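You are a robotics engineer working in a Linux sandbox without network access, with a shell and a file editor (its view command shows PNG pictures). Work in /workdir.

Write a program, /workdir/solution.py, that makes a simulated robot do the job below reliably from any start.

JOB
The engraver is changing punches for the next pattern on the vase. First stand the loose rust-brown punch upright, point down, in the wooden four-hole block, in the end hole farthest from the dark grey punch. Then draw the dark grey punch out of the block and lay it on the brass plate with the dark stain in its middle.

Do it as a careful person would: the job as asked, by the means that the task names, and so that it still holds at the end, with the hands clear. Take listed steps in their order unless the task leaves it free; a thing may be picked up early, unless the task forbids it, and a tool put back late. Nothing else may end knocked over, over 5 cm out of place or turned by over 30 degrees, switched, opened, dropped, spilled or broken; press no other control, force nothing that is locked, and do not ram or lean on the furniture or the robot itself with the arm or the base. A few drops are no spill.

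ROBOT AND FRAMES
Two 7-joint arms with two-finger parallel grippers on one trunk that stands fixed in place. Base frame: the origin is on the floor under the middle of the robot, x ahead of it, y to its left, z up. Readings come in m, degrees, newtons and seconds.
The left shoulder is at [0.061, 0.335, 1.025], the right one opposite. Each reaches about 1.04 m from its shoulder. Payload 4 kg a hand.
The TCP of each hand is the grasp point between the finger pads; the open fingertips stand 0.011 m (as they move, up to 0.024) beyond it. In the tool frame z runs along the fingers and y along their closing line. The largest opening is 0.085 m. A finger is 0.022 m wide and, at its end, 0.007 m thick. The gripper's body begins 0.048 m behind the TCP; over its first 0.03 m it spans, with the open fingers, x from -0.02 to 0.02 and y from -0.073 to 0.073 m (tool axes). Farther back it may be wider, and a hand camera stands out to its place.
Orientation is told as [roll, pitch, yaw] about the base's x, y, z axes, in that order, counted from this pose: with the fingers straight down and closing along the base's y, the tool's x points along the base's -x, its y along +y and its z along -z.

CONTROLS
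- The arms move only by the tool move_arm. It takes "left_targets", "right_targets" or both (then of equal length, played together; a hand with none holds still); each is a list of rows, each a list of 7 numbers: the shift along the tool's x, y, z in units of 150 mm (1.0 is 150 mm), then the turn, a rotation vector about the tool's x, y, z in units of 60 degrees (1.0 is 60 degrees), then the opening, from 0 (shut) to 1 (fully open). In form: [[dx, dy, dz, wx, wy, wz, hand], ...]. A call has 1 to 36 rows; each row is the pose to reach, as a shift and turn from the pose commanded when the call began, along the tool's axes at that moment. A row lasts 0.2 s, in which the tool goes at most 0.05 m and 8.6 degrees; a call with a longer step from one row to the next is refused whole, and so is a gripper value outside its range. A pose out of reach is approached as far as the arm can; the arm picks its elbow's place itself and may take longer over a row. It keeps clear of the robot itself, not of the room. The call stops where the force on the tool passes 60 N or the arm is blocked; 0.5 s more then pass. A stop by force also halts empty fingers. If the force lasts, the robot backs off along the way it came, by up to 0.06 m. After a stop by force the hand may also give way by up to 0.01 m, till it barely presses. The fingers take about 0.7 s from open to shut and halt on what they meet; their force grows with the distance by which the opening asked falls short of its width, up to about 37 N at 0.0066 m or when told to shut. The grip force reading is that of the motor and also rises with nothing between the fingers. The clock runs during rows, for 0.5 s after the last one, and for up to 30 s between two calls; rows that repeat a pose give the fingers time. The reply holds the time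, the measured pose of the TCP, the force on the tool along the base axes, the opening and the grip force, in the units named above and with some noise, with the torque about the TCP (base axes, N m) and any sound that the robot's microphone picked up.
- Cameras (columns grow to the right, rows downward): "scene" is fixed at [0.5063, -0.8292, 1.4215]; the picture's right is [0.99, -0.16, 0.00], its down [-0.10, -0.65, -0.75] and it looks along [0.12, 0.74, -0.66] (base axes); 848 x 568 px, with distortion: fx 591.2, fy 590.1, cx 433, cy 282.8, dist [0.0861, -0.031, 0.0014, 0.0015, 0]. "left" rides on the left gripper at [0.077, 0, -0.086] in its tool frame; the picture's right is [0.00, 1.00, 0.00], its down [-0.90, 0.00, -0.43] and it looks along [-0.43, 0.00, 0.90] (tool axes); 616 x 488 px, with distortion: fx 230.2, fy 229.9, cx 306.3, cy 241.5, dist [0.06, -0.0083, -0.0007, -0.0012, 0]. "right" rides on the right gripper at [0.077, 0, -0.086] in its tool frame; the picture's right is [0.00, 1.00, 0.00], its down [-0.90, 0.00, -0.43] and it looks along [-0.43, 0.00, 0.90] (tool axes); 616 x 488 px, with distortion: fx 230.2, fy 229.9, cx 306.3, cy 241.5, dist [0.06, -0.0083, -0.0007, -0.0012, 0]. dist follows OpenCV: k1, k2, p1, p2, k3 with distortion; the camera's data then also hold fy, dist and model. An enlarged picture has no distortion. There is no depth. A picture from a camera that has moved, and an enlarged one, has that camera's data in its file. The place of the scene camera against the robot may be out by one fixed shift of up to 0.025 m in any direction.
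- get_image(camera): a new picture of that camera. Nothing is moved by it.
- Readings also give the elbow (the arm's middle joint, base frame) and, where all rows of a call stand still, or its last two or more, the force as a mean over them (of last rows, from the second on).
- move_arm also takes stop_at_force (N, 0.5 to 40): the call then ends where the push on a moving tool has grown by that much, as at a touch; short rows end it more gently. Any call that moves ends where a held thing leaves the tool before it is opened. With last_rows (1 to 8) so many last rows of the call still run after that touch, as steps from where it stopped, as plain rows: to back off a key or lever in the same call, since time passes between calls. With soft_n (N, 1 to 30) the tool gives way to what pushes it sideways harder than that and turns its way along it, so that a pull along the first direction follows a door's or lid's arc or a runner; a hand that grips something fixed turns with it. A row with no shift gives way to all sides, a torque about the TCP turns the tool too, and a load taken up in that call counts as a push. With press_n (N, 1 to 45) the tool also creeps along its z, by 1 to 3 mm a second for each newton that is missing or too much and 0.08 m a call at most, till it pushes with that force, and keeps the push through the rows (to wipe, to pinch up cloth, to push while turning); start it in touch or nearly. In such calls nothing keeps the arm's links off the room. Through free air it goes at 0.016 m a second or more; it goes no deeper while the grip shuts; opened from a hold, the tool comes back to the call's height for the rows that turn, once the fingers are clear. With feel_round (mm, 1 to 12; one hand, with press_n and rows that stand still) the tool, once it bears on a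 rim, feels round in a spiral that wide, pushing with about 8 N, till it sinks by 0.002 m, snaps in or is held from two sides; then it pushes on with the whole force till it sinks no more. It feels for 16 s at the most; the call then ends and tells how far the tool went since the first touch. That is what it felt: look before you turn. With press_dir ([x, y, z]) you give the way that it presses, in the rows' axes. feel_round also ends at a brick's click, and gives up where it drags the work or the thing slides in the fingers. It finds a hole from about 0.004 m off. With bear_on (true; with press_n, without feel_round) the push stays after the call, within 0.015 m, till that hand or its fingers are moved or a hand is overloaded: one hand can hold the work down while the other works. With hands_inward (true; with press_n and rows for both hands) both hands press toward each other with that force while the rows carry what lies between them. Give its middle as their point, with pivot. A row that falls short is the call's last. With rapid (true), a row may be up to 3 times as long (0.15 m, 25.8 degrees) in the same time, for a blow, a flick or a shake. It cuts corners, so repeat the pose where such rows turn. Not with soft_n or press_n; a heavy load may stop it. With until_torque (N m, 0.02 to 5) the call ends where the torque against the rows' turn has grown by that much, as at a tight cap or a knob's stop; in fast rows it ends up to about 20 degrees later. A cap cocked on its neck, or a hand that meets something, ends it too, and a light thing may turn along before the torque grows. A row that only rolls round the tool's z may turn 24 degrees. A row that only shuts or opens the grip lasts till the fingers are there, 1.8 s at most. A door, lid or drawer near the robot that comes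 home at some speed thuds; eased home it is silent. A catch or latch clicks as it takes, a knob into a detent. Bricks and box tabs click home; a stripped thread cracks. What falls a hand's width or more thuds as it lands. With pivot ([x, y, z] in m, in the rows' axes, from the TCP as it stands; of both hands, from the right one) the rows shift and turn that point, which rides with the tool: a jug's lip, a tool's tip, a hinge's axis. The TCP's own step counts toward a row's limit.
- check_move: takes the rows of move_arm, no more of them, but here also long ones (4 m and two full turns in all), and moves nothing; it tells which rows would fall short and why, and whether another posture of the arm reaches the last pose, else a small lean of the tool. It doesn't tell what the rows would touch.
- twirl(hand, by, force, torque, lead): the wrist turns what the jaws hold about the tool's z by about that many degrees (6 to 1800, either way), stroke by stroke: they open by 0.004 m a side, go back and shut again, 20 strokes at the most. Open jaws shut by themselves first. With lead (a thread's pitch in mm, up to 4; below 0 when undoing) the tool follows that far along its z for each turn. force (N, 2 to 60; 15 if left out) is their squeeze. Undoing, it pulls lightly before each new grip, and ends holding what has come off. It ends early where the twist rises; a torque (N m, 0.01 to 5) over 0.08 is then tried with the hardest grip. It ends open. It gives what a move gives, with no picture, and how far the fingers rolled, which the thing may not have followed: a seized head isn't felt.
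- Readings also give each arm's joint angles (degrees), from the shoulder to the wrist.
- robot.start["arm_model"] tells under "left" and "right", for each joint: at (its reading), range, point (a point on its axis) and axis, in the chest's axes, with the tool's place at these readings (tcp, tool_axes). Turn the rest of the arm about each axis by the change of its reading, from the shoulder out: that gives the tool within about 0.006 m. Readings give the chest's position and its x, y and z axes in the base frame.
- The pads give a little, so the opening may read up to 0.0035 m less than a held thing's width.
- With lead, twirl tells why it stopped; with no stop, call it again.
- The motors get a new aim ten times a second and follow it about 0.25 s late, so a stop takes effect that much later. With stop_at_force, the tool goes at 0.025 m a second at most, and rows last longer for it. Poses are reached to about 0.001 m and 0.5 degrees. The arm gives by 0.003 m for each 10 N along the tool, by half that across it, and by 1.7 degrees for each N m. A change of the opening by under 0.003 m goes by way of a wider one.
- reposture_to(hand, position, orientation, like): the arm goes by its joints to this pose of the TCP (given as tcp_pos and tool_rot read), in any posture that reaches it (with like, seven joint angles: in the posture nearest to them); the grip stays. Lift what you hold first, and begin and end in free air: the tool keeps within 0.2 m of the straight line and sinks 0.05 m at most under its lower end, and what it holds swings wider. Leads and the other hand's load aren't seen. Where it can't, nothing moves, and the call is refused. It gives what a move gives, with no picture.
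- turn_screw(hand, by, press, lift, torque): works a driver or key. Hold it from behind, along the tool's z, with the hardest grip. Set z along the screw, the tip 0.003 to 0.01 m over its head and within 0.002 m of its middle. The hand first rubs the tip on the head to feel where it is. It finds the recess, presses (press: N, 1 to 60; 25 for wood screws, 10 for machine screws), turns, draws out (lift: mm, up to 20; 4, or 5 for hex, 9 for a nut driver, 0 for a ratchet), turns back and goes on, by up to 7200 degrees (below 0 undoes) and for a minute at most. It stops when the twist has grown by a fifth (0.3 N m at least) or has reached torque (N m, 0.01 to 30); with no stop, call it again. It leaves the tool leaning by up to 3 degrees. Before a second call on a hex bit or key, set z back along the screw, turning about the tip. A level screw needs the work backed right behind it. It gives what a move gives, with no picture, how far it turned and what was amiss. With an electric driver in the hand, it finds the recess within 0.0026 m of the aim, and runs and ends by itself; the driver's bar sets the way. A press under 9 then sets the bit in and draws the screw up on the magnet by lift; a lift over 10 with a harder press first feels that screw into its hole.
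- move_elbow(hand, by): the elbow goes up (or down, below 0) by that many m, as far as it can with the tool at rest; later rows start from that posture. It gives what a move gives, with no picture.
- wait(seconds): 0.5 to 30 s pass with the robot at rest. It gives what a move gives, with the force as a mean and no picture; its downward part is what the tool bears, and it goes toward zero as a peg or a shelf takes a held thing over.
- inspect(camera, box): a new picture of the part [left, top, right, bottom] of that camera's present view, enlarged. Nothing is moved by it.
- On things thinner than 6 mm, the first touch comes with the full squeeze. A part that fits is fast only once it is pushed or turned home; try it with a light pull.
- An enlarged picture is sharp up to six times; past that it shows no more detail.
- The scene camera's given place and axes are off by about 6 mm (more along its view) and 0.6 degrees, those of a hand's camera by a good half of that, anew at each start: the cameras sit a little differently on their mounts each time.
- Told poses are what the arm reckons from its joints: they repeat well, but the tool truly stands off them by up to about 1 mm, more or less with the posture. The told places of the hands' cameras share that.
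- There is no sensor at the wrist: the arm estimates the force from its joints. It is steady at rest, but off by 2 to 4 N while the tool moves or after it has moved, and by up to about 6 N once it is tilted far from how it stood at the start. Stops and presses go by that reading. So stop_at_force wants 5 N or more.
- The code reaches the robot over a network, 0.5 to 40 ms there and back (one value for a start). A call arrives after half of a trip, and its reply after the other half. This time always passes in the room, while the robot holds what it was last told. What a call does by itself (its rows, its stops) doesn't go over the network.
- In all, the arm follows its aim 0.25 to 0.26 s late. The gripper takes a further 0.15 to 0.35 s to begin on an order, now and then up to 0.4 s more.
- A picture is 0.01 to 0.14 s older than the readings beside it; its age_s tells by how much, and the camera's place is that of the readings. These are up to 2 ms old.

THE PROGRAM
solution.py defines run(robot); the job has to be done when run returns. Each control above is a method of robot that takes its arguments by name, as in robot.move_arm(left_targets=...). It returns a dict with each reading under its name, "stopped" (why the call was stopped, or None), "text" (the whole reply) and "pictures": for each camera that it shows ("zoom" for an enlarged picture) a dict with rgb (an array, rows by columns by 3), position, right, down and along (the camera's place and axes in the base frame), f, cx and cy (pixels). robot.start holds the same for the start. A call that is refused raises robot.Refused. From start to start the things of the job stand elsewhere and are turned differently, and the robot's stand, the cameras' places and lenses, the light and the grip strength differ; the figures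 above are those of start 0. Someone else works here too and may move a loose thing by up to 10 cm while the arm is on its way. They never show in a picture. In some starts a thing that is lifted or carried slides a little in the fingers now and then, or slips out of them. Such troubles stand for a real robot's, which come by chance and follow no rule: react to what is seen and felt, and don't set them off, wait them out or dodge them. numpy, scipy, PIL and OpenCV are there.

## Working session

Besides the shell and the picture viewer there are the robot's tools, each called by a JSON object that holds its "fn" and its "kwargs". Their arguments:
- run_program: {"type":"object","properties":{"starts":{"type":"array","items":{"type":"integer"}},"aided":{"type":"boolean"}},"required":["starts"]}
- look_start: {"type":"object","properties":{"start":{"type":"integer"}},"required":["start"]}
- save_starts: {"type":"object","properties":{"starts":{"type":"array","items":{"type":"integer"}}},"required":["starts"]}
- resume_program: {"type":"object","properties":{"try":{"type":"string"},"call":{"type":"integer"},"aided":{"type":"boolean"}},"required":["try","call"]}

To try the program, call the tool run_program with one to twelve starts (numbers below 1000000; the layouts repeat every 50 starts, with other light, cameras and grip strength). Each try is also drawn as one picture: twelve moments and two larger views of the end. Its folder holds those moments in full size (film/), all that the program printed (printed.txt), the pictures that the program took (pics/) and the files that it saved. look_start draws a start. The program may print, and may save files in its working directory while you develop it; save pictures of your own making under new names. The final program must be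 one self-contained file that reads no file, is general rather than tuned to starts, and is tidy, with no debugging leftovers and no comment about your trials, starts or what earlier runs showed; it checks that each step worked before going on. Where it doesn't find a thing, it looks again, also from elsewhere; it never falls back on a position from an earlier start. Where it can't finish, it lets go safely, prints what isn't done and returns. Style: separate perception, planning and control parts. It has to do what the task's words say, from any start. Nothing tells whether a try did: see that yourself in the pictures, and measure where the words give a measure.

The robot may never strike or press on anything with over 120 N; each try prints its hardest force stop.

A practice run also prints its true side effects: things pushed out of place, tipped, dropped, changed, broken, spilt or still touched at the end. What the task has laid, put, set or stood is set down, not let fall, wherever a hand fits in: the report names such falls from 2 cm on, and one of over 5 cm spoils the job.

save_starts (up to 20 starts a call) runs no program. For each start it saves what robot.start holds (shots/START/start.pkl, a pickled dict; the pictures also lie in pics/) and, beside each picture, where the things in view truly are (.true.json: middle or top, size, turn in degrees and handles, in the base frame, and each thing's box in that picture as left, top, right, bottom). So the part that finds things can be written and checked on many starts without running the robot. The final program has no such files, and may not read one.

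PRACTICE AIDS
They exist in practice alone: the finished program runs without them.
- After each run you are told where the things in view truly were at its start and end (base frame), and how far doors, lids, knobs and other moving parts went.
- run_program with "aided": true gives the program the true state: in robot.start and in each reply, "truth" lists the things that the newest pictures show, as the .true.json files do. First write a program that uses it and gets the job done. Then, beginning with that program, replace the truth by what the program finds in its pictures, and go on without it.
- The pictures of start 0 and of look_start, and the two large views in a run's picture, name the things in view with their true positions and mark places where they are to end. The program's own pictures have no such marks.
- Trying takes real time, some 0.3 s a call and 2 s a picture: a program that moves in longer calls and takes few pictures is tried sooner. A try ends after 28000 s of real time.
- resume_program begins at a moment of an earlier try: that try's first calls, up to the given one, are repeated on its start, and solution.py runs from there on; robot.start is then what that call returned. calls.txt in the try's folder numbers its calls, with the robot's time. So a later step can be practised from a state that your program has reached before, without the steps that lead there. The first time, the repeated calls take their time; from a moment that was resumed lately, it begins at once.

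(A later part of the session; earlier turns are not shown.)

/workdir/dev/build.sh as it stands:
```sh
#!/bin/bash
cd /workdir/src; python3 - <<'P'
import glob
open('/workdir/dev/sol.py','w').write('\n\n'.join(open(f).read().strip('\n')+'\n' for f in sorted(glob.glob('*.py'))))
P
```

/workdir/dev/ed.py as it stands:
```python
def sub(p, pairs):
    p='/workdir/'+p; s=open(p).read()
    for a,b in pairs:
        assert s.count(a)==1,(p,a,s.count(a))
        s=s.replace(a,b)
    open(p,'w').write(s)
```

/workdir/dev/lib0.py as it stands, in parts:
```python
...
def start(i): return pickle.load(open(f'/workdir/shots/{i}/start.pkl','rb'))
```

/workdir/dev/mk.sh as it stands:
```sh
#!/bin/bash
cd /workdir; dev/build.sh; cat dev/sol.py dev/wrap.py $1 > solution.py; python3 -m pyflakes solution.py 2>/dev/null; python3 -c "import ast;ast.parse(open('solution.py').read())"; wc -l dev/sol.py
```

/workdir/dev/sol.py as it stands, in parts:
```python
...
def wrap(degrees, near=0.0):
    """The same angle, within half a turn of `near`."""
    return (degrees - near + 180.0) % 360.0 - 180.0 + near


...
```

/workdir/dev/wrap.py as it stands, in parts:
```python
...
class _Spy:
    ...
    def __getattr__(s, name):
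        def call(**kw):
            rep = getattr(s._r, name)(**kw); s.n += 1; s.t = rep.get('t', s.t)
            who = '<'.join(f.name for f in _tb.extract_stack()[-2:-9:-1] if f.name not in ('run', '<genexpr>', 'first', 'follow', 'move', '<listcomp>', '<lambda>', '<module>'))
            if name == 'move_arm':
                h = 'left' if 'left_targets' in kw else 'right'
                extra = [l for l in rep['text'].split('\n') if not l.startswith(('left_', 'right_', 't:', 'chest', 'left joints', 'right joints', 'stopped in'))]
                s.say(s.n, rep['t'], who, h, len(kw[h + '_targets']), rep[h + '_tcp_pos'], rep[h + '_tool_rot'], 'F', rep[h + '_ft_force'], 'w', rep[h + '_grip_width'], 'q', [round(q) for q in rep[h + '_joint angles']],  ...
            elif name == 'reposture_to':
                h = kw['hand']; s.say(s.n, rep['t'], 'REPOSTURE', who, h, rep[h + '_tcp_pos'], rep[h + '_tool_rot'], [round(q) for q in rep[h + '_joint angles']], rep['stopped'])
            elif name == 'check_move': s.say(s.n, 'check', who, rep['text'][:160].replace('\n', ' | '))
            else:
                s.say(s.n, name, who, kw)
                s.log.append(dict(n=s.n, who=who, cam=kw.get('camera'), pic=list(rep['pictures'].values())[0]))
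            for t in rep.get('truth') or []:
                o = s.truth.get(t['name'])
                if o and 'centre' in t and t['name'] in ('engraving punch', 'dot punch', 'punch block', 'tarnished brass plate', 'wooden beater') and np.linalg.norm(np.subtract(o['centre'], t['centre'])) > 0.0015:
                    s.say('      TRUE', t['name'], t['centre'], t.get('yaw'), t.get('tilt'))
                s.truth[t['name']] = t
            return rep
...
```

```bash
cd /workdir/dev; python3 - <<'P'
from ed import sub
sub('dev/wrap.py',[
("""            rep = getattr(s._r, name)(**kw); s.n += 1; s.t = rep.get('t', s.t)
            who = '<'.join(f.name for f in _tb.extract_stack()[-2:-9:-1] if f.name not in ('run', '<genexpr>', 'first', 'follow', 'move', '<listcomp>', '<lambda>', '<module>'))
""","""            who = '<'.join(f.name for f in _tb.extract_stack()[-2:-9:-1] if f.name not in ('run', '<genexpr>', 'first', 'follow', 'move', '<listcomp>', '<lambda>', '<module>', 'attempt', 'take_step', '_scenario'))
            hook = globals().get('_hook')
            rep = (hook and hook(s, name, who, kw)) or getattr(s._r, name)(**kw); s.n += 1; s.t = rep.get('t', s.t)
"""),
])
P
cat > sc_slip.py <<'P'
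import zlib
_S = {}
def _hook(spy, name, who, kw):
    if not _S:
        rng = np.random.default_rng(zlib.crc32(spy.start['pictures']['scene']['rgb'].tobytes()))
        _S['b'] = [str(rng.choice(['slide<pick', 'travel<hover<stand', 'travel<hover<stand', 'travel<hover<stand', 'ease<aim_at_hole'])), rng.random()]
        _S['g'] = [str(rng.choice(['slide<pick', 'travel<hover<lay_on', 'travel<hover<lay_on', 'travel<hover<lay_on'])), rng.random()]
        _S['stood'] = False
        print(_S)
    if name != 'move_arm': return None
    if who.startswith('set_opening<release<stand'): _S['stood'] = True
    key = 'g' if _S['stood'] else 'b'
    if _S[key] and who.startswith(_S[key][0]):
        share = _S[key][1]; _S[key] = None
        h = 'left_targets' if 'left_targets' in kw else 'right_targets'
        rows = kw[h][:max(1, int(share * len(kw[h])))]
        rows += [rows[-1][:6] + [0.2]] * 3 if len(rows) <= 33 else []
        spy._r.move_arm(**{h: rows})
        spy._r.move_arm(**{h: [[0, 0, 0, 0, 0, 0, 0.25]] * 4})
        rep = spy._r.move_arm(**{h: [[0, 0, 0, 0, 0, 0, 0]] * 4})
        print('SLIP', key, np.round(rep[h[:-7] + 'tcp_pos'], 2).tolist())
        rep['stopped'] = 'emulated slip'
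        return rep
P
cd ..; dev/mk.sh dev/sc_slip.py
```

```text
1453 dev/sol.py
```

{"fn": "run_program", "kwargs": {"starts": [100,151,202,253,304,357,408,459,510,563], "aided": true}}

```text
start 100: the program ran to its end; ended at 255 s after 156 calls; force stops 0; side effects: dot punch was dropped, not set down; dot punch was let fall 12 cm into its place; picture: runs/012_start100/film.png
truly, at the start (base frame, m): engraving punch middle [0.671, 0.207, 0.724], turned -91.0 degrees; punch block hole top [0.7, -0.11, 0.732], turned -90.0 degrees; dot punch middle [0.704, 0.01, 0.789], turned -90.0 degrees; tarnished brass plate middle [0.643, -0.369, 0.73], turned -128.0 degrees; wooden beater middle [0.72, 0.37, 0.736], turned 0.0 degrees; punch block middle [0.7, -0.05, 0.746], turned -90.0 degrees; empty sachet middle [0.862, 0.153, 0.721], its own corners [[0.862, 0.191, 0.722], [0.855, 0.11, 0.721], [0.899, 0.161, 0.72], [0.899, 0.161, 0.72]], 100% lying open
truly, at the end (base frame, m): engraving punch middle [0.703, -0.108, 0.789], turned -165.0 degrees; punch block hole top [0.7, -0.11, 0.732], turned -90.0 degrees; dot punch middle [0.644, -0.371, 0.729], turned 165.0 degrees; tarnished brass plate middle [0.643, -0.368, 0.73], turned -128.0 degrees; wooden beater middle [0.72, 0.37, 0.736], turned 0.0 degrees
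{'b': ['ease<aim_at_hole', 0.9135794057624466], 'g': ['travel<hover<lay_on', 0.8964672898732872], 'stood': False}
SLIP b [0.68, -0.11, 0.87]
Trouble: the punch slipped out of the left hand.
SLIP g [0.64, -0.39, 0.89]
Trouble: the punch slipped out of the right hand.
Both punches are in place.
calls 152 time 254.5

start 151: the program ran to its end; ended at 2073 s after 1437 calls; force stops 0; side effects: dot punch was dropped, not set down; dot punch was let fall 21 cm into its place; picture: runs/012_start151/film.png
truly, at the start (base frame, m): engraving punch middle [0.671, 0.257, 0.724], turned -91.0 degrees; punch block hole top [0.7, -0.06, 0.732], turned -90.0 degrees; dot punch middle [0.704, 0.06, 0.789], turned -90.0 degrees; tarnished brass plate middle [0.724, -0.265, 0.73], turned 88.0 degrees; punch block middle [0.7, 0.0, 0.746], turned -90.0 degrees; wooden beater middle [0.72, 0.42, 0.736], turned 0.0 degrees; spanner middle [0.92, -0.25, 0.725], turned -85.0 degrees
truly, at the end (base frame, m): engraving punch middle [0.703, -0.059, 0.789], turned -168.0 degrees; punch block hole top [0.7, -0.06, 0.732], turned -90.0 degrees; dot punch middle [0.724, -0.101, 0.725], turned 123.0 degrees; tarnished brass plate middle [0.724, -0.265, 0.73], turned 88.0 degrees; wooden beater middle [0.72, 0.42, 0.736], turned 0.0 degrees
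truly, parts that move: rail nut turns from 0 (shut) to 1440 (open) degrees: 0 at the start, 0 to 0 on the way, 0 at the end
{'b': ['slide<pick', 0.32915264242862596], 'g': ['travel<hover<lay_on', 0.5385113945460089], 'stood': False}
SLIP b [0.67, 0.28, 0.76]
Trouble: the punch slipped out of the left hand.
SLIP g [0.7, -0.15, 0.97]
Trouble: the punch slipped out of the right hand.
Trouble: the grey punch is nowhere to be seen.
Trouble: the grey punch is nowhere to be seen.
Trouble: the grey punch is nowhere to be seen.
Trouble: no hand fits round the grey punch where it is.
Trouble: the grey punch is nowhere to be seen.
Trouble: the grey punch is nowhere to be seen.
Trouble: the grey punch is nowhere to be seen.
Trouble: the grey punch is nowhere to be seen.
Trouble: no hand fits round the grey punch where it is.
Trouble: the grey punch is nowhere to be seen.
Trouble: no hand fits round the grey punch where it is.
Not seen to be done: lay the grey punch on the plate.
calls 1433 time 2072.8

start 202: the program ran to its end; ended at 233 s after 139 calls; force stops 0; side effects: none; picture: runs/012_start202/film.png
truly, at the start (base frame, m): engraving punch middle [0.671, 0.257, 0.724], turned -91.0 degrees; punch block hole top [0.7, -0.06, 0.732], turned -90.0 degrees; dot punch middle [0.704, 0.06, 0.789], turned -90.0 degrees; tarnished brass plate middle [0.678, -0.33, 0.73], turned 54.0 degrees; punch block middle [0.7, 0.0, 0.746], turned -90.0 degrees; wooden beater middle [0.72, 0.42, 0.736], turned 0.0 degrees; empty sachet middle [0.862, 0.203, 0.721], its own corners [[0.862, 0.241, 0.722], [0.855, 0.16, 0.721], [0.899, 0.211, 0.72], [0.899, 0.211, 0.72]], 100% lying open
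truly, at the end (base frame, m): engraving punch middle [0.703, -0.059, 0.789], turned -169.0 degrees; punch block hole top [0.7, -0.06, 0.732], turned -90.0 degrees; dot punch middle [0.678, -0.33, 0.728], turned 165.0 degrees; tarnished brass plate middle [0.678, -0.33, 0.73], turned 54.0 degrees; wooden beater middle [0.72, 0.42, 0.736], turned 0.0 degrees
{'b': ['slide<pick', 0.8243515675798502], 'g': ['slide<pick', 0.9931647893792621], 'stood': False}
SLIP b [0.67, 0.28, 0.79]
Trouble: the punch slipped out of the left hand.
SLIP g [0.69, 0.06, 0.86]
Trouble: the punch slipped out of the right hand.
Both punches are in place.
calls 135 time 232.6

start 253: the program ran to its end; ended at 281 s after 164 calls; force stops 0; side effects: none; picture: runs/012_start253/film.png
truly, at the start (base frame, m): engraving punch middle [0.721, 0.257, 0.724], turned -91.0 degrees; punch block hole top [0.75, -0.06, 0.732], turned -90.0 degrees; dot punch middle [0.754, 0.06, 0.789], turned -90.0 degrees; tarnished brass plate middle [0.69, -0.379, 0.73], turned -23.0 degrees; punch block middle [0.75, 0.0, 0.746], turned -90.0 degrees
truly, at the end (base frame, m): engraving punch middle [0.754, -0.06, 0.789], turned -168.0 degrees; punch block hole top [0.75, -0.06, 0.732], turned -90.0 degrees; dot punch middle [0.689, -0.38, 0.728], turned 165.0 degrees; tarnished brass plate middle [0.69, -0.379, 0.73], turned -23.0 degrees; wooden beater middle [0.77, 0.42, 0.736], turned 0.0 degrees
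{'b': ['travel<hover<stand', 0.4376531355908104], 'g': ['slide<pick', 0.06415645914274204], 'stood': False}
SLIP b [0.71, 0.19, 0.97]
Trouble: the punch slipped out of the left hand.
SLIP g [0.74, 0.06, 0.82]
Trouble: the right arm was stopped: emulated slip.
Both punches are in place.
calls 160 time 280.8

start 304: the program ran to its end; ended at 247 s after 160 calls; force stops 0; side effects: dot punch was dropped, not set down; punch was dropped, not set down; picture: runs/012_start304/film.png
truly, at the start (base frame, m): engraving punch middle [0.671, 0.207, 0.724], turned -91.0 degrees; punch block hole top [0.7, -0.11, 0.732], turned -90.0 degrees; dot punch middle [0.704, 0.01, 0.789], turned -90.0 degrees; tarnished brass plate middle [0.631, -0.407, 0.73], turned 167.0 degrees; punch block middle [0.7, -0.05, 0.746], turned -90.0 degrees; wooden beater middle [0.72, 0.37, 0.736], turned 0.0 degrees; empty sachet middle [0.862, 0.153, 0.721], its own corners [[0.862, 0.191, 0.722], [0.855, 0.11, 0.721], [0.899, 0.161, 0.72], [0.899, 0.161, 0.72]], 100% lying open
truly, at the end (base frame, m): engraving punch middle [0.703, -0.11, 0.789], turned -76.0 degrees; punch block hole top [0.7, -0.11, 0.732], turned -90.0 degrees; dot punch middle [0.627, -0.406, 0.729], turned 164.0 degrees; tarnished brass plate middle [0.631, -0.407, 0.73], turned 167.0 degrees; wooden beater middle [0.72, 0.37, 0.736], turned 0.0 degrees
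{'b': ['travel<hover<stand', 0.25135697303146076], 'g': ['travel<hover<lay_on', 0.39586325340395534], 'stood': False}
SLIP b [0.67, 0.23, 0.97]
Trouble: the punch slipped out of the left hand.
SLIP g [0.66, -0.16, 0.97]
Trouble: the punch slipped out of the right hand.
Both punches are in place.
calls 156 time 246.7

start 357: the program ran to its end; ended at 251 s after 153 calls; force stops 0; side effects: dot punch was dropped, not set down; dot punch was let fall 12 cm into its place; picture: runs/012_start357/film.png
truly, at the start (base frame, m): engraving punch middle [0.721, 0.207, 0.724], turned -91.0 degrees; punch block hole top [0.75, -0.11, 0.732], turned -90.0 degrees; dot punch middle [0.754, 0.01, 0.789], turned -90.0 degrees; tarnished brass plate middle [0.772, -0.321, 0.73], turned 48.0 degrees; wooden beater middle [0.77, 0.37, 0.736], turned 0.0 degrees; punch block middle [0.75, -0.05, 0.746], turned -90.0 degrees
truly, at the end (base frame, m): engraving punch middle [0.754, -0.11, 0.789], turned -168.0 degrees; punch block hole top [0.75, -0.11, 0.732], turned -90.0 degrees; dot punch middle [0.773, -0.32, 0.728], turned 60.0 degrees; tarnished brass plate middle [0.772, -0.321, 0.73], turned 48.0 degrees; wooden beater middle [0.77, 0.37, 0.736], turned 0.0 degrees
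{'b': ['slide<pick', 0.9456291750768817], 'g': ['travel<hover<lay_on', 0.8850189086783974], 'stood': False}
SLIP b [0.72, 0.23, 0.8]
Trouble: the punch slipped out of the left hand.
SLIP g [0.76, -0.34, 0.89]
Trouble: the punch slipped out of the right hand.
Both punches are in place.
calls 149 time 250.5

start 408: the program ran to its end; ended at 1893 s after 1229 calls; force stops 0; side effects: dot punch on the floor; dot punch was dropped, not set down; picture: runs/012_start408/film.png
truly, at the start (base frame, m): engraving punch middle [0.721, 0.307, 0.724], turned -91.0 degrees; punch block hole top [0.75, -0.01, 0.732], turned -90.0 degrees; dot punch middle [0.754, 0.11, 0.789], turned -90.0 degrees; tarnished brass plate middle [0.684, -0.286, 0.73], turned -25.0 degrees; punch block middle [0.75, 0.05, 0.746], turned -90.0 degrees
truly, at the end (base frame, m): engraving punch middle [0.753, -0.01, 0.789], turned -168.0 degrees; punch block hole top [0.75, -0.01, 0.732], turned -90.0 degrees; dot punch middle [-0.623, -1.489, 0.005], turned 145.0 degrees; tarnished brass plate middle [0.684, -0.286, 0.73], turned -25.0 degrees; wooden beater middle [0.77, 0.47, 0.736], turned 0.0 degrees
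truly, parts that move: rail nut turns from 0 (shut) to 1440 (open) degrees: 0 at the start, 0 to 0 on the way, 0 at the end
{'b': ['travel<hover<stand', 0.04159406134686683], 'g': ['travel<hover<lay_on', 0.6346885673241801], 'stood': False}
SLIP b [0.72, 0.33, 0.83]
Trouble: the punch slipped out of the left hand.
SLIP g [0.6, -0.1, 0.97]
Trouble: the punch slipped out of the left hand.
Trouble: no hand fits round the grey punch where it is.
Trouble: the grey punch is nowhere to be seen.
Trouble: no hand fits round the grey punch where it is.
Trouble: no hand fits round the grey punch where it is.
Trouble: the grey punch is nowhere to be seen.
Trouble: no hand fits round the grey punch where it is.
Trouble: no hand fits round the grey punch where it is.
Trouble: the grey punch is nowhere to be seen.
Trouble: the grey punch is nowhere to be seen.
Trouble: the grey punch is nowhere to be seen.
Trouble: the grey punch is nowhere to be seen.
Not seen to be done: lay the grey punch on the plate.
calls 1225 time 1892.8

start 459: the program ran to its end; ended at 497 s after 328 calls; force stops 0; side effects: punch was dropped, not set down; picture: runs/012_start459/film.png
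truly, at the start (base frame, m): engraving punch middle [0.771, 0.307, 0.724], turned -91.0 degrees; punch block hole top [0.8, -0.01, 0.732], turned -90.0 degrees; dot punch middle [0.804, 0.11, 0.789], turned -90.0 degrees; tarnished brass plate middle [0.774, -0.397, 0.73], turned -1.0 degrees; punch block middle [0.8, 0.05, 0.746], turned -90.0 degrees
truly, at the end (base frame, m): engraving punch middle [0.738, 0.202, 0.724], turned -50.0 degrees; punch block hole top [0.8, -0.01, 0.732], turned -90.0 degrees; dot punch middle [0.806, 0.116, 0.787], turned -87.0 degrees; tarnished brass plate middle [0.774, -0.397, 0.73], turned -1.0 degrees; wooden beater middle [0.82, 0.47, 0.736], turned 0.0 degrees
{'b': ['travel<hover<stand', 0.7236080338382429], 'g': ['slide<pick', 0.16876020123034807], 'stood': False}
SLIP b [0.78, 0.09, 0.97]
Trouble: the punch slipped out of the left hand.
Trouble: the brown punch no longer lies where it did.
Trouble: the brown punch no longer lies where it did.
Trouble: the brown punch no longer lies where it did.
Trouble: the brown punch no longer lies where it did.
Trouble: the brown punch no longer lies where it did.
Trouble: the brown punch no longer lies where it did.
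Trouble: the brown punch no longer lies where it did.
Trouble: the brown punch no longer lies where it did.
Trouble: the brown punch no longer lies where it did.
Trouble: the brown punch no longer lies where it did.
Trouble: the brown punch no longer lies where it did.
Trouble: the brown punch no longer lies where it did.
Trouble: the brown punch no longer lies where it did.
Not seen to be done: stand the brown punch in the block; lay the grey punch on the plate.
calls 326 time 496.6

start 510: the program ran to its end; ended at 412 s after 253 calls; force stops 0; side effects: dot punch was let fall 4 cm into its place; picture: runs/012_start510/film.png
truly, at the start (base frame, m): engraving punch middle [0.771, 0.257, 0.724], turned -91.0 degrees; punch block hole top [0.8, -0.06, 0.732], turned -90.0 degrees; dot punch middle [0.804, 0.06, 0.789], turned -90.0 degrees; tarnished brass plate middle [0.779, -0.33, 0.73], turned 153.0 degrees; punch block middle [0.8, 0.0, 0.746], turned -90.0 degrees
truly, at the end (base frame, m): engraving punch middle [0.804, -0.059, 0.789], turned -78.0 degrees; punch block hole top [0.8, -0.06, 0.732], turned -90.0 degrees; dot punch middle [0.778, -0.331, 0.728], turned 149.0 degrees; tarnished brass plate middle [0.779, -0.33, 0.73], turned 153.0 degrees; wooden beater middle [0.82, 0.42, 0.736], turned 0.0 degrees
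{'b': ['travel<hover<stand', 0.8986516552945716], 'g': ['travel<hover<lay_on', 0.9960789478238012], 'stood': False}
SLIP b [0.78, -0.05, 0.97]
Trouble: the punch slipped out of the left hand.
Trouble: the punch stopped 0.008 m deep in its hole.
SLIP g [0.77, -0.34, 0.81]
Trouble: the punch slipped out of the right hand.
Both punches are in place.
calls 249 time 412.4

start 563: the program ran to its end; ended at 2190 s after 1452 calls; force stops 0; side effects: dot punch on the floor; dot punch was dropped, not set down; punch was dropped, not set down; picture: runs/012_start563/film.png
truly, at the start (base frame, m): engraving punch middle [0.721, 0.307, 0.724], turned -91.0 degrees; punch block hole top [0.75, -0.01, 0.732], turned -90.0 degrees; dot punch middle [0.754, 0.11, 0.789], turned -90.0 degrees; tarnished brass plate middle [0.722, -0.256, 0.73], turned 153.0 degrees; punch block middle [0.75, 0.05, 0.746], turned -90.0 degrees
truly, at the end (base frame, m): engraving punch middle [0.753, -0.006, 0.789], turned -123.0 degrees; punch block hole top [0.75, -0.01, 0.732], turned -90.0 degrees; dot punch middle [0.311, -1.005, 0.005], turned -70.0 degrees; tarnished brass plate middle [0.722, -0.256, 0.73], turned 153.0 degrees; wooden beater middle [0.77, 0.47, 0.736], turned 0.0 degrees
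{'b': ['travel<hover<stand', 0.17581806348523077], 'g': ['travel<hover<lay_on', 0.5791443592246514], 'stood': False}
SLIP b [0.72, 0.33, 0.91]
Trouble: the punch slipped out of the left hand.
SLIP g [0.61, -0.05, 0.97]
Trouble: the punch slipped out of the left hand.
Trouble: the grey punch is nowhere to be seen.
Trouble: the grey punch is nowhere to be seen.
Trouble: the grey punch is nowhere to be seen.
Trouble: the grey punch is nowhere to be seen.
Trouble: the grey punch is nowhere to be seen.
Trouble: the grey punch is nowhere to be seen.
Trouble: the grey punch is nowhere to be seen.
Trouble: no hand fits round the grey punch where it is.
Trouble: the grey punch is nowhere to be seen.
Trouble: no hand fits round the grey punch where it is.
Trouble: the grey punch is nowhere to be seen.
Not seen to be done: lay the grey punch on the plate.
calls 1448 time 2190.1
```

```bash
cd /workdir; grep -n -A42 "SLIP g" runs/012_start151/trace.txt | cut -c1-330 | tail -32; echo; grep -E "confirm_lying_punch grey" runs/012_start{151,408,563}/trace.txt | cut -c1-200
```

```text
156-100 170.7 travel<over<stereo<find_block right 5 [0.5911, -0.0381, 1.0026] [0.3, -40.0, -12.6] F [0.0, 1.1, -1.2] w 0.0848 q [22, 33, -35, 90, 66, 60, 82] e [0.27, -0.25, 1.38]  
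157-101 inspect zoom<stereo<find_block {'camera': 'right', 'box': [235, 16, 482, 212]}
158-102 172.7 travel<over<stereo<find_block right 7 [0.6169, 0.0798, 1.0011] [-0.4, -40.0, -12.3] F [-0.5, 0.4, -0.5] w 0.0848 q [35, 47, -34, 65, 67, 72, 88] e [0.31, -0.16, 1.32]  
159-103 inspect zoom<stereo<find_block {'camera': 'right', 'box': [131, 20, 375, 213]}
160-     refine_block block [0.6992, -0.0003, 0.7718] -89.9
161-     find_standing_punches {3: 'brown mid [0.7031, -0.0596, 0.7891] pt [0.6993, -0.0606, 0.7317] ax [-0.066, -0.016, -0.998] lean 3.9'}
162-104 177.0 travel<over<wide_views right 15 [0.715, -0.2579, 0.9749] [0.1, -19.7, -33.8] F [0.1, 0.6, -0.6] w 0.0848 q [-4, 46, -39, 62, 46, 72, 112] e [0.36, -0.36, 1.32]  
163-105 get_image look<wide_views<find_plate<grey_lies {'camera': 'right'}
164-     refine_plate [0.7221, -0.2644, 0.7198]
165-     find_plate [0.7221, -0.2644, 0.7198]
166-106 179.0 travel<over<wide_views<find_punch<bring right 7 [0.6914, -0.1405, 0.9747] [-0.2, -20.0, -23.5] F [-1.7, 0.0, 0.5] w 0.0848 q [6, 47, -41, 61, 48, 73, 111] e [0.37, -0.31, 1.31]  
167-107 get_image look<wide_views<find_punch<bring {'camera': 'right'}
168-     spot_lying_punches ['grey mid [0.6996, -0.1144, 0.7243] pt [0.7467, -0.0814, 0.7243] ax [0.819, 0.574, 0.0] lean 90.0', 'grey mid [0.6616, -0.0384, 0.7243] pt [0.6616, 0.0191, 0.7243] ax [0.0, 1.0, 0.0] lean 90.0', 'grey mid [0.6276, -0.2424, 0.7243] pt [0.6425, -0.1869, 0.7243] ax [0.259, 0.966, 0.0] lean 90.0', 'grey 
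169-     spot_lying_punches ['grey mid [0.7032, -0.1003, 0.7763] pt [0.753, -0.0716, 0.7763] ax [0.866, 0.5, 0.0] lean 90.0', 'grey mid [0.6512, -0.0543, 0.7763] pt [0.6512, 0.0032, 0.7763] ax [0.0, 1.0, 0.0] lean 90.0', 'grey mid [0.8472, 0.1477, 0.7763] pt [0.897, 0.1764, 0.7763] ax [0.866, 0.5, 0.0] lean 90.0']
170-108 180.7 travel<over<stereo<find_punch<bring right 4 [0.724, -0.1589, 0.9795] [-0.2, -19.9, -20.9] F [-1.8, -0.9, -0.1] w 0.0848 q [4, 50, -42, 55, 48, 74, 119] e [0.38, -0.31, 1.3]  
171-109 inspect zoom<stereo<find_punch<bring {'camera': 'right', 'box': [250, 6, 416, 138]}
172-110 182.7 travel<over<stereo<find_punch<bring right 7 [0.6547, -0.0607, 0.9799] [-0.2, -20.1, -20.9] F [-0.1, 0.6, 0.8] w 0.0848 q [14, 47, -40, 61, 48, 75, 106] e [0.36, -0.26, 1.32]  
173-111 inspect zoom<stereo<find_punch<bring {'camera': 'right', 'box': [219, 112, 342, 209]}
174-     track_lying_punch None
175-     track_lying_punch None
176-     confirm_lying_punch None
177-112 184.8 travel<over<stereo<find_punch<bring right 5 [0.7112, -0.0343, 0.979] [0.3, -19.6, -13.7] F [-0.4, -0.2, 0.9] w 0.0848 q [17, 55, -41, 44, 49, 79, 120] e [0.39, -0.23, 1.27]  
178-113 inspect zoom<stereo<find_punch<bring {'camera': 'right', 'box': [213, 4, 372, 130]}
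179-114 186.8 travel<over<stereo<find_punch<bring right 7 [0.5908, -0.0354, 0.9798] [-0.3, -20.2, -13.5] F [-1.3, 0.9, 0.9] w 0.0848 q [14, 41, -43, 74, 48, 70, 103] e [0.33, -0.27, 1.35]  
180-115 inspect zoom<stereo<find_punch<bring {'camera': 'right', 'box': [256, 118, 380, 216]}
181-     track_lying_punch grey mid [0.6638, -0.0314, 0.7243] pt [0.6637, 0.0261, 0.7243] ax [-0.001, 1.0, 0.0] lean 90.0
182-     track_lying_punch grey mid [0.6638, -0.0407, 0.7243] pt [0.6639, -0.0982, 0.7244] ax [0.002, -1.0, 0.0] lean 90.0
183-     confirm_lying_punch None
184-116 190.1 travel<over<stereo<find_punch<bring right 11 [0.6754, -0.2516, 0.9783] [0.2, -20.0, -31.1] F [-0.6, 0.4, 1.2] w 0.0848 q [-7, 41, -40, 72, 45, 68, 110] e [0.33, -0.37, 1.35]  
185-117 inspect zoom<stereo<find_punch<bring {'camera': 'right', 'box': [213, 3, 372, 130]}
186-118 192.0 travel<over<stereo<find_punch<bring right 7 [0.5597, -0.2208, 0.9804] [-0.2, -20.0, -30.5] F [0.4, 0.6, 0.0] w 0.0848 q [-7, 29, -44, 93, 43, 62, 98] e [0.26, -0.36, 1.4]  
187-119 inspect zoom<stereo<find_punch<bring {'camera': 'right', 'box': [258, 119, 381, 216]}

runs/012_start151/trace.txt:     confirm_lying_punch grey mid [0.9722, -0.6153, 0.7138] pt [0.9677, -0.671, 0.7272] ax [-0.077, -0.969, 0.233] lean 103.5
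runs/012_start151/trace.txt:     confirm_lying_punch grey mid [0.9651, -0.6124, 0.7231] pt [0.9673, -0.6699, 0.7231] ax [0.038, -0.999, 0.0] lean 90.0
runs/012_start151/trace.txt:     confirm_lying_punch grey mid [0.9637, -0.6139, 0.7257] pt [0.9681, -0.6712, 0.7257] ax [0.076, -0.997, 0.0] lean 90.0
runs/012_start408/trace.txt:     confirm_lying_punch grey mid [0.9823, -0.3809, 0.7277] pt [0.9701, -0.3247, 0.7277] ax [-0.213, 0.977, 0.0] lean 90.0
runs/012_start408/trace.txt:     confirm_lying_punch grey mid [0.9824, -0.3813, 0.727] pt [0.9721, -0.3247, 0.727] ax [-0.179, 0.984, 0.0] lean 90.0
runs/012_start408/trace.txt:     confirm_lying_punch grey mid [1.0012, -0.492, 0.7267] pt [0.991, -0.4354, 0.7267] ax [-0.179, 0.984, 0.0] lean 90.0
runs/012_start408/trace.txt:     confirm_lying_punch grey mid [0.9835, -0.3812, 0.7261] pt [0.972, -0.3248, 0.7261] ax [-0.2, 0.98, 0.0] lean 90.0
runs/012_start408/trace.txt:     confirm_lying_punch grey mid [1.0042, -0.492, 0.7236] pt [0.9958, -0.4354, 0.7183] ax [-0.145, 0.985, -0.092] lean 84.7
runs/012_start563/trace.txt:     confirm_lying_punch grey mid [1.0036, -0.4982, 0.7207] pt [0.9896, -0.4424, 0.7207] ax [-0.243, 0.97, 0.0] lean 90.0
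runs/012_start563/trace.txt:     confirm_lying_punch grey mid [0.986, -0.3824, 0.7188] pt [0.976, -0.3257, 0.7188] ax [-0.174, 0.985, 0.0] lean 90.0
```

```bash
cd /workdir; grep -n -A48 "SLIP b" runs/012_start459/trace.txt | cut -c1-260 | tail -34; echo; grep -n -B40 "stopped 0.008" runs/012_start510/trace.txt | cut -c1-220 | grep -v -E "inspect|get_image"
```

```text
64-     refine_block block [0.7993, 0.0488, 0.7721] -90.1
65-     find_standing_punches {0: 'grey mid [0.8056, 0.1146, 0.7875] pt [0.794, 0.1029, 0.7324] ax [-0.202, -0.203, -0.958] lean 16.7'}
66-41 71.2 travel<over<wide_views<find_punch<bring left 5 [0.7683, 0.0872, 0.9744] [0.3, -19.7, 21.0] F [-0.4, -2.4, 0.9] w 0.0853 q [17, 63, -44, 26, 55, 86, 125] e [0.42, 0.23, 1.22]  
67-42 get_image look<wide_views<find_punch<bring {'camera': 'left'}
68-     spot_lying_punches ['brown mid [0.7383, 0.1975, 0.7246] pt [0.7013, 0.2415, 0.7246] ax [-0.643, 0.766, 0.0] lean 90.0', 'brown mid [0.8603, 0.1455, 0.7246] pt [0.9074, 0.1785, 0.7246] ax [0.819, 0.574, 0.0] lean 90.0', 'brown mid [1.0043, -0.1845, 0.72
69-     spot_lying_punches ['brown mid [0.8313, 0.1288, 0.7766] pt [0.8784, 0.1618, 0.7766] ax [0.819, 0.574, 0.0] lean 90.0', 'brown mid [0.7293, 0.1708, 0.7766] pt [0.6963, 0.2179, 0.7766] ax [-0.574, 0.819, 0.0] lean 90.0', 'brown mid [0.7493, 0.0948, 0.776
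70-43 73.6 travel<over<stereo<find_punch<bring left 8 [0.7739, 0.2304, 0.9805] [-0.1, -20.0, 28.7] F [0.2, -0.4, -0.6] w 0.0853 q [0, 56, -46, 42, 54, 80, 121] e [0.41, 0.34, 1.26]  
71-44 inspect zoom<stereo<find_punch<bring {'camera': 'left', 'box': [221, 12, 378, 137]}
72-45 75.6 travel<over<stereo<find_punch<bring left 7 [0.6834, 0.1536, 0.9803] [0.0, -20.0, 28.6] F [0.2, -0.7, 0.1] w 0.0853 q [3, 48, -47, 62, 53, 77, 104] e [0.37, 0.32, 1.31]  
73-46 inspect zoom<stereo<find_punch<bring {'camera': 'left', 'box': [255, 125, 378, 223]}
74-     track_lying_punch brown mid [0.7379, 0.2018, 0.7249] pt [0.7013, 0.2462, 0.7248] ax [-0.636, 0.772, -0.002] lean 89.9
75-     track_lying_punch brown mid [0.7437, 0.1948, 0.7248] pt [0.7802, 0.1504, 0.725] ax [0.635, -0.773, 0.002] lean 90.1
76-     confirm_lying_punch brown mid [0.7379, 0.2021, 0.7237] pt [0.7015, 0.2466, 0.7237] ax [-0.633, 0.774, 0.0] lean 90.0
77-47 check can_follow<reaches<pick<bring every row is in reach
78-48 81.6 travel<close_in_on_lying<pick<bring left 25 [0.7214, 0.2197, 0.8152] [0.2, 29.6, 129.6] F [0.5, -0.3, 1.7] w 0.0853 q [-23, 60, -44, 79, 24, 33, 35] e [0.39, 0.47, 1.24]  
79-49 get_image look<close_in_on_lying<pick<bring {'camera': 'left'}
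80-50 inspect zoom<corrected<close_in_on_lying<pick<bring {'camera': 'left', 'box': [187, 167, 424, 355]}
81-     track_lying_punch brown mid [0.7392, 0.2019, 0.7237] pt [0.7027, 0.2464, 0.7237] ax [-0.634, 0.773, -0.0] lean 90.0
82-51 83.0 slide<close_in_on_lying<pick<bring left 3 [0.7496, 0.1891, 0.7803] [-0.1, 30.0, 129.2] F [0.2, 0.6, 1.4] w 0.0235 q [-17, 65, -41, 72, 25, 32, 35] e [0.42, 0.45, 1.21]  
83-52 inspect zoom<corrected<close_in_on_lying<pick<bring {'camera': 'left', 'box': [157, 201, 457, 439]}
84-     track_lying_punch None
85-PRINT Trouble: the brown punch no longer lies where it did.
86-53 86.2 slide<recover left 13 [0.7502, 0.1894, 0.9704] [-0.1, 30.0, 129.2] F [1.7, 0.2, 1.1] w 0.0235 q [-18, 51, -46, 62, 18, 54, 35] e [0.37, 0.43, 1.29]  
87-54 86.9 slide<recover right 1 [0.4801, -0.4799, 0.997] [0.3, 0.0, -69.8] F [-0.4, -0.5, -0.3] w 0.0853 q [-38, 23, -26, 89, 10, 70, 120] e [0.19, -0.44, 1.41]  
88-55 90.8 travel<rest left 17 [0.4789, 0.4804, 1.0005] [0.1, 0.2, 70.0] F [-0.5, -0.7, 0.4] w 0.0235 q [-58, 35, -64, 88, 32, 78, 101] e [0.18, 0.54, 1.37]  
89-56 92.9 REPOSTURE relax<rest left [0.4796, 0.4805, 1.0007] [0.2, 0.4, 70.1] [-44, 25, -35, 88, 15, 72, 116] None
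90-57 99.0 travel<over<find_block left 21 [0.6863, 0.0102, 0.9986] [0.4, -45.3, 18.4] F [-0.5, -1.6, 1.3] w 0.0853 q [29, 46, -28, 70, 70, 66, 85] e [0.32, 0.19, 1.32]  
91-58 get_image look<find_block {'camera': 'left'}
92-     refine_block block [0.7998, 0.0478, 0.771] -90.2
93-59 100.5 travel<over<stereo<find_block left 5 [0.7071, -0.0467, 0.9913] [-0.1, -44.7, 18.8] F [-2.5, -1.1, 1.3] w 0.0853 q [34, 53, -28, 54, 69, 71, 91] e [0.34, 0.15, 1.28]  
94-60 inspect zoom<stereo<find_block {'camera': 'left', 'box': [228, 22, 487, 226]}
95-61 102.7 travel<over<stereo<find_block left 7 [0.6688, 0.0661, 0.9922] [-0.2, -44.9, 18.9] F [-1.7, -3.1, 1.2] w 0.0853 q [23, 40, -29, 82, 71, 60, 80] e [0.31, 0.23, 1.35]  
96-62 inspect zoom<stereo<find_block {'camera': 'left', 'box': [127, 16, 390, 225]}
97-     refine_block block [0.7996, 0.0487, 0.7714] -90.2

130-80 126.3 ease<aim_at_hole<stand<bring right 1 [0.7787, -0.0536, 0.8624] [-3.7, -62.3, -9.0] F [-3.8, -2.0, 2.1] w 0.0087 q [37, 59, 0, 80, 100, 43, 48] e [0.35, -0.12, 1.24]  
131-      TRUE engraving punch [0.801, -0.06, 0.852] 78.0 177
133-     refine_block block [0.7996, 0.0, 0.7709] -90.0
135-     refine_block block [0.7981, 0.0011, 0.7709] -90.0
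137-     find_held_punch brown mid [0.8026, -0.0597, 0.8443] pt [0.8005, -0.0595, 0.7868] ax [-0.035, 0.003, -0.999] lean 2.0
138-84 130.3 touch_down<stand<bring right 36 [0.7799, -0.0534, 0.8399] [-3.6, -62.3, -9.0] F [-1.8, -1.4, 4.4] w 0.0087 q [37, 61, 1, 80, 102, 44, 46] e [0.36, -0.11, 1.23] stopped in row 15 (right hand): the force on th
139-      TRUE engraving punch [0.802, -0.059, 0.829] 78.0 178
140-85 131.5 slide<stand<bring right 3 [0.779, -0.0535, 0.862] [-3.7, -62.2, -9.0] F [-2.3, -0.3, 1.6] w 0.0087 q [37, 59, 0, 80, 100, 43, 48] e [0.35, -0.12, 1.24]  
141-      TRUE engraving punch [0.801, -0.06, 0.852] 78.0 178
143-     refine_block block [0.7997, 0.0, 0.7708] -90.0
145-     refine_block block [0.798, 0.0008, 0.771] -89.9
147-     find_held_punch brown mid [0.8026, -0.0602, 0.8439] pt [0.7997, -0.0591, 0.7865] ax [-0.051, 0.02, -0.999] lean 3.1
148-89 132.7 ease<aim_at_hole<stand<bring right 1 [0.7786, -0.0517, 0.8626] [-5.4, -63.6, -7.0] F [-1.7, -1.6, 2.1] w 0.0087 q [38, 59, 1, 81, 102, 44, 47] e [0.35, -0.11, 1.24]  
149-      TRUE engraving punch [0.801, -0.058, 0.853] 78.0 176
151-     refine_block block [0.7997, -0.0, 0.7708] -90.0
153-     refine_block block [0.7981, 0.0009, 0.7708] -89.9
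155-     find_held_punch brown mid [0.8029, -0.0587, 0.8446] pt [0.8016, -0.0593, 0.7871] ax [-0.022, -0.011, -1.0] lean 1.4
156-93 136.8 touch_down<stand<bring right 36 [0.779, -0.0517, 0.8392] [-5.4, -63.9, -7.1] F [-2.3, -2.2, 4.3] w 0.0087 q [38, 62, 2, 80, 104, 45, 43] e [0.36, -0.1, 1.22] stopped in row 16 (right hand): the force on the 
157-      TRUE engraving punch [0.802, -0.058, 0.829] 78.0 176
158-94 137.9 slide<stand<bring right 3 [0.7787, -0.0519, 0.8616] [-5.8, -63.4, -6.7] F [-1.9, -1.0, 2.9] w 0.0087 q [38, 59, 1, 81, 102, 44, 47] e [0.35, -0.11, 1.24]  
159-      TRUE engraving punch [0.801, -0.058, 0.852] 78.0 176
161-     refine_block block [0.7997, -0.0, 0.7709] -90.0
163-     refine_block block [0.7983, 0.0008, 0.771] -89.9
165-     find_held_punch brown mid [0.8028, -0.0587, 0.8438] pt [0.8009, -0.0593, 0.7864] ax [-0.033, -0.01, -0.999] lean 2.0
166-98 142.2 touch_down<stand<bring right 36 [0.7795, -0.0516, 0.839] [-5.7, -63.9, -6.9] F [-0.8, -1.8, 3.6] w 0.0087 q [38, 62, 2, 80, 104, 44, 44] e [0.35, -0.1, 1.22] stopped in row 16 (right hand): the force on the 
167-      TRUE engraving punch [0.802, -0.058, 0.829] 78.0 176
168-99 143.3 slide<stand<bring right 3 [0.7788, -0.0528, 0.8624] [-6.1, -63.4, -6.5] F [-2.2, -3.0, 2.1] w 0.0087 q [38, 59, 2, 81, 101, 44, 48] e [0.35, -0.11, 1.24]  
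169-      TRUE engraving punch [0.801, -0.059, 0.852] 78.0 176
170:PRINT Trouble: the punch stopped 0.008 m deep in its hole.
```

```bash
cd /workdir; grep -n -B8 "confirm_lying_punch brown" runs/012_start510/trace.txt | grep -E "inspect|confirm|track" | cut -c1-160; cat > dev/show.py <<'P'
import sys,pickle,cv2,numpy as np
ims=[]
for a in sys.argv[1:]:
    d,ns=a.split(':'); log={e['n']:e for e in pickle.load(open(f'/workdir/runs/{d}/log.pkl','rb'))}
    for n in ns.split(','):
        im=cv2.resize(log[int(n)]['pic']['rgb'][:,:,::-1],(616,488)); cv2.putText(im,d[-6:]+':'+n,(5,15),0,.5,(0,255,255)); ims.append(im)
c=2 if len(ims)<=4 else 3
while len(ims)%c: ims.append(ims[0]*0)
o=np.vstack([np.hstack(ims[i:i+c]) for i in range(0,len(ims),c)])
cv2.imwrite('/tmp/a.png',o if c==2 else cv2.resize(o,None,fx=.8,fy=.8,interpolation=cv2.INTER_AREA))
P
python3 dev/show.py 012_start459:44,46,50,52 012_start151:109,111
```

```text
25-15 inspect zoom<stereo<find_punch<bring {'camera': 'left', 'box': [245, 30, 401, 154]}
27-17 inspect zoom<stereo<find_punch<bring {'camera': 'left', 'box': [217, 118, 340, 216]}
28-     track_lying_punch brown mid [0.7708, 0.2661, 0.7247] pt [0.7716, 0.3236, 0.7248] ax [0.014, 1.0, 0.002] lean 90.1
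29-     track_lying_punch brown mid [0.7707, 0.2571, 0.7247] pt [0.7698, 0.1996, 0.7245] ax [-0.015, -1.0, -0.004] lean 89.8
30:     confirm_lying_punch brown mid [0.7708, 0.2572, 0.7239] pt [0.7704, 0.1997, 0.7239] ax [-0.006, -1.0, 0.0] lean 90.0
77-     track_lying_punch brown mid [0.857, 0.0894, 0.7242] pt [0.8046, 0.0659, 0.7252] ax [-0.912, -0.409, 0.017] lean 91.0
78-     confirm_lying_punch None
80-50 inspect zoom<stereo<find_punch<bring {'camera': 'right', 'box': [329, 114, 452, 212]}
82-52 inspect zoom<stereo<find_punch<bring {'camera': 'right', 'box': [279, 164, 403, 262]}
83-     track_lying_punch brown mid [0.8665, 0.0085, 0.7243] pt [0.9, 0.0552, 0.7243] ax [0.583, 0.812, 0.001] lean 90.0
84-     track_lying_punch brown mid [0.8607, 0.0005, 0.7243] pt [0.8274, -0.0464, 0.7243] ax [-0.579, -0.815, -0.0] lean 90.0
85:     confirm_lying_punch brown mid [0.8349, -0.0054, 0.7767] pt [0.8678, 0.0418, 0.7767] ax [0.572, 0.82, 0.0] lean 90.0
227-136 inspect zoom<stereo<find_punch<bring {'camera': 'left', 'box': [252, 30, 452, 189]}
229-138 inspect zoom<stereo<find_punch<bring {'camera': 'left', 'box': [174, 73, 345, 208]}
230-     track_lying_punch brown mid [0.7296, 0.2058, 0.7246] pt [0.769, 0.2477, 0.7252] ax [0.685, 0.729, 0.012] lean 90.7
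231-     track_lying_punch brown mid [0.7229, 0.1986, 0.7244] pt [0.6835, 0.1568, 0.7227] ax [-0.685, -0.728, -0.029] lean 88.3
232:     confirm_lying_punch brown mid [0.723, 0.1988, 0.724] pt [0.6838, 0.1567, 0.724] ax [-0.682, -0.731, 0.0] lean 90.0
```

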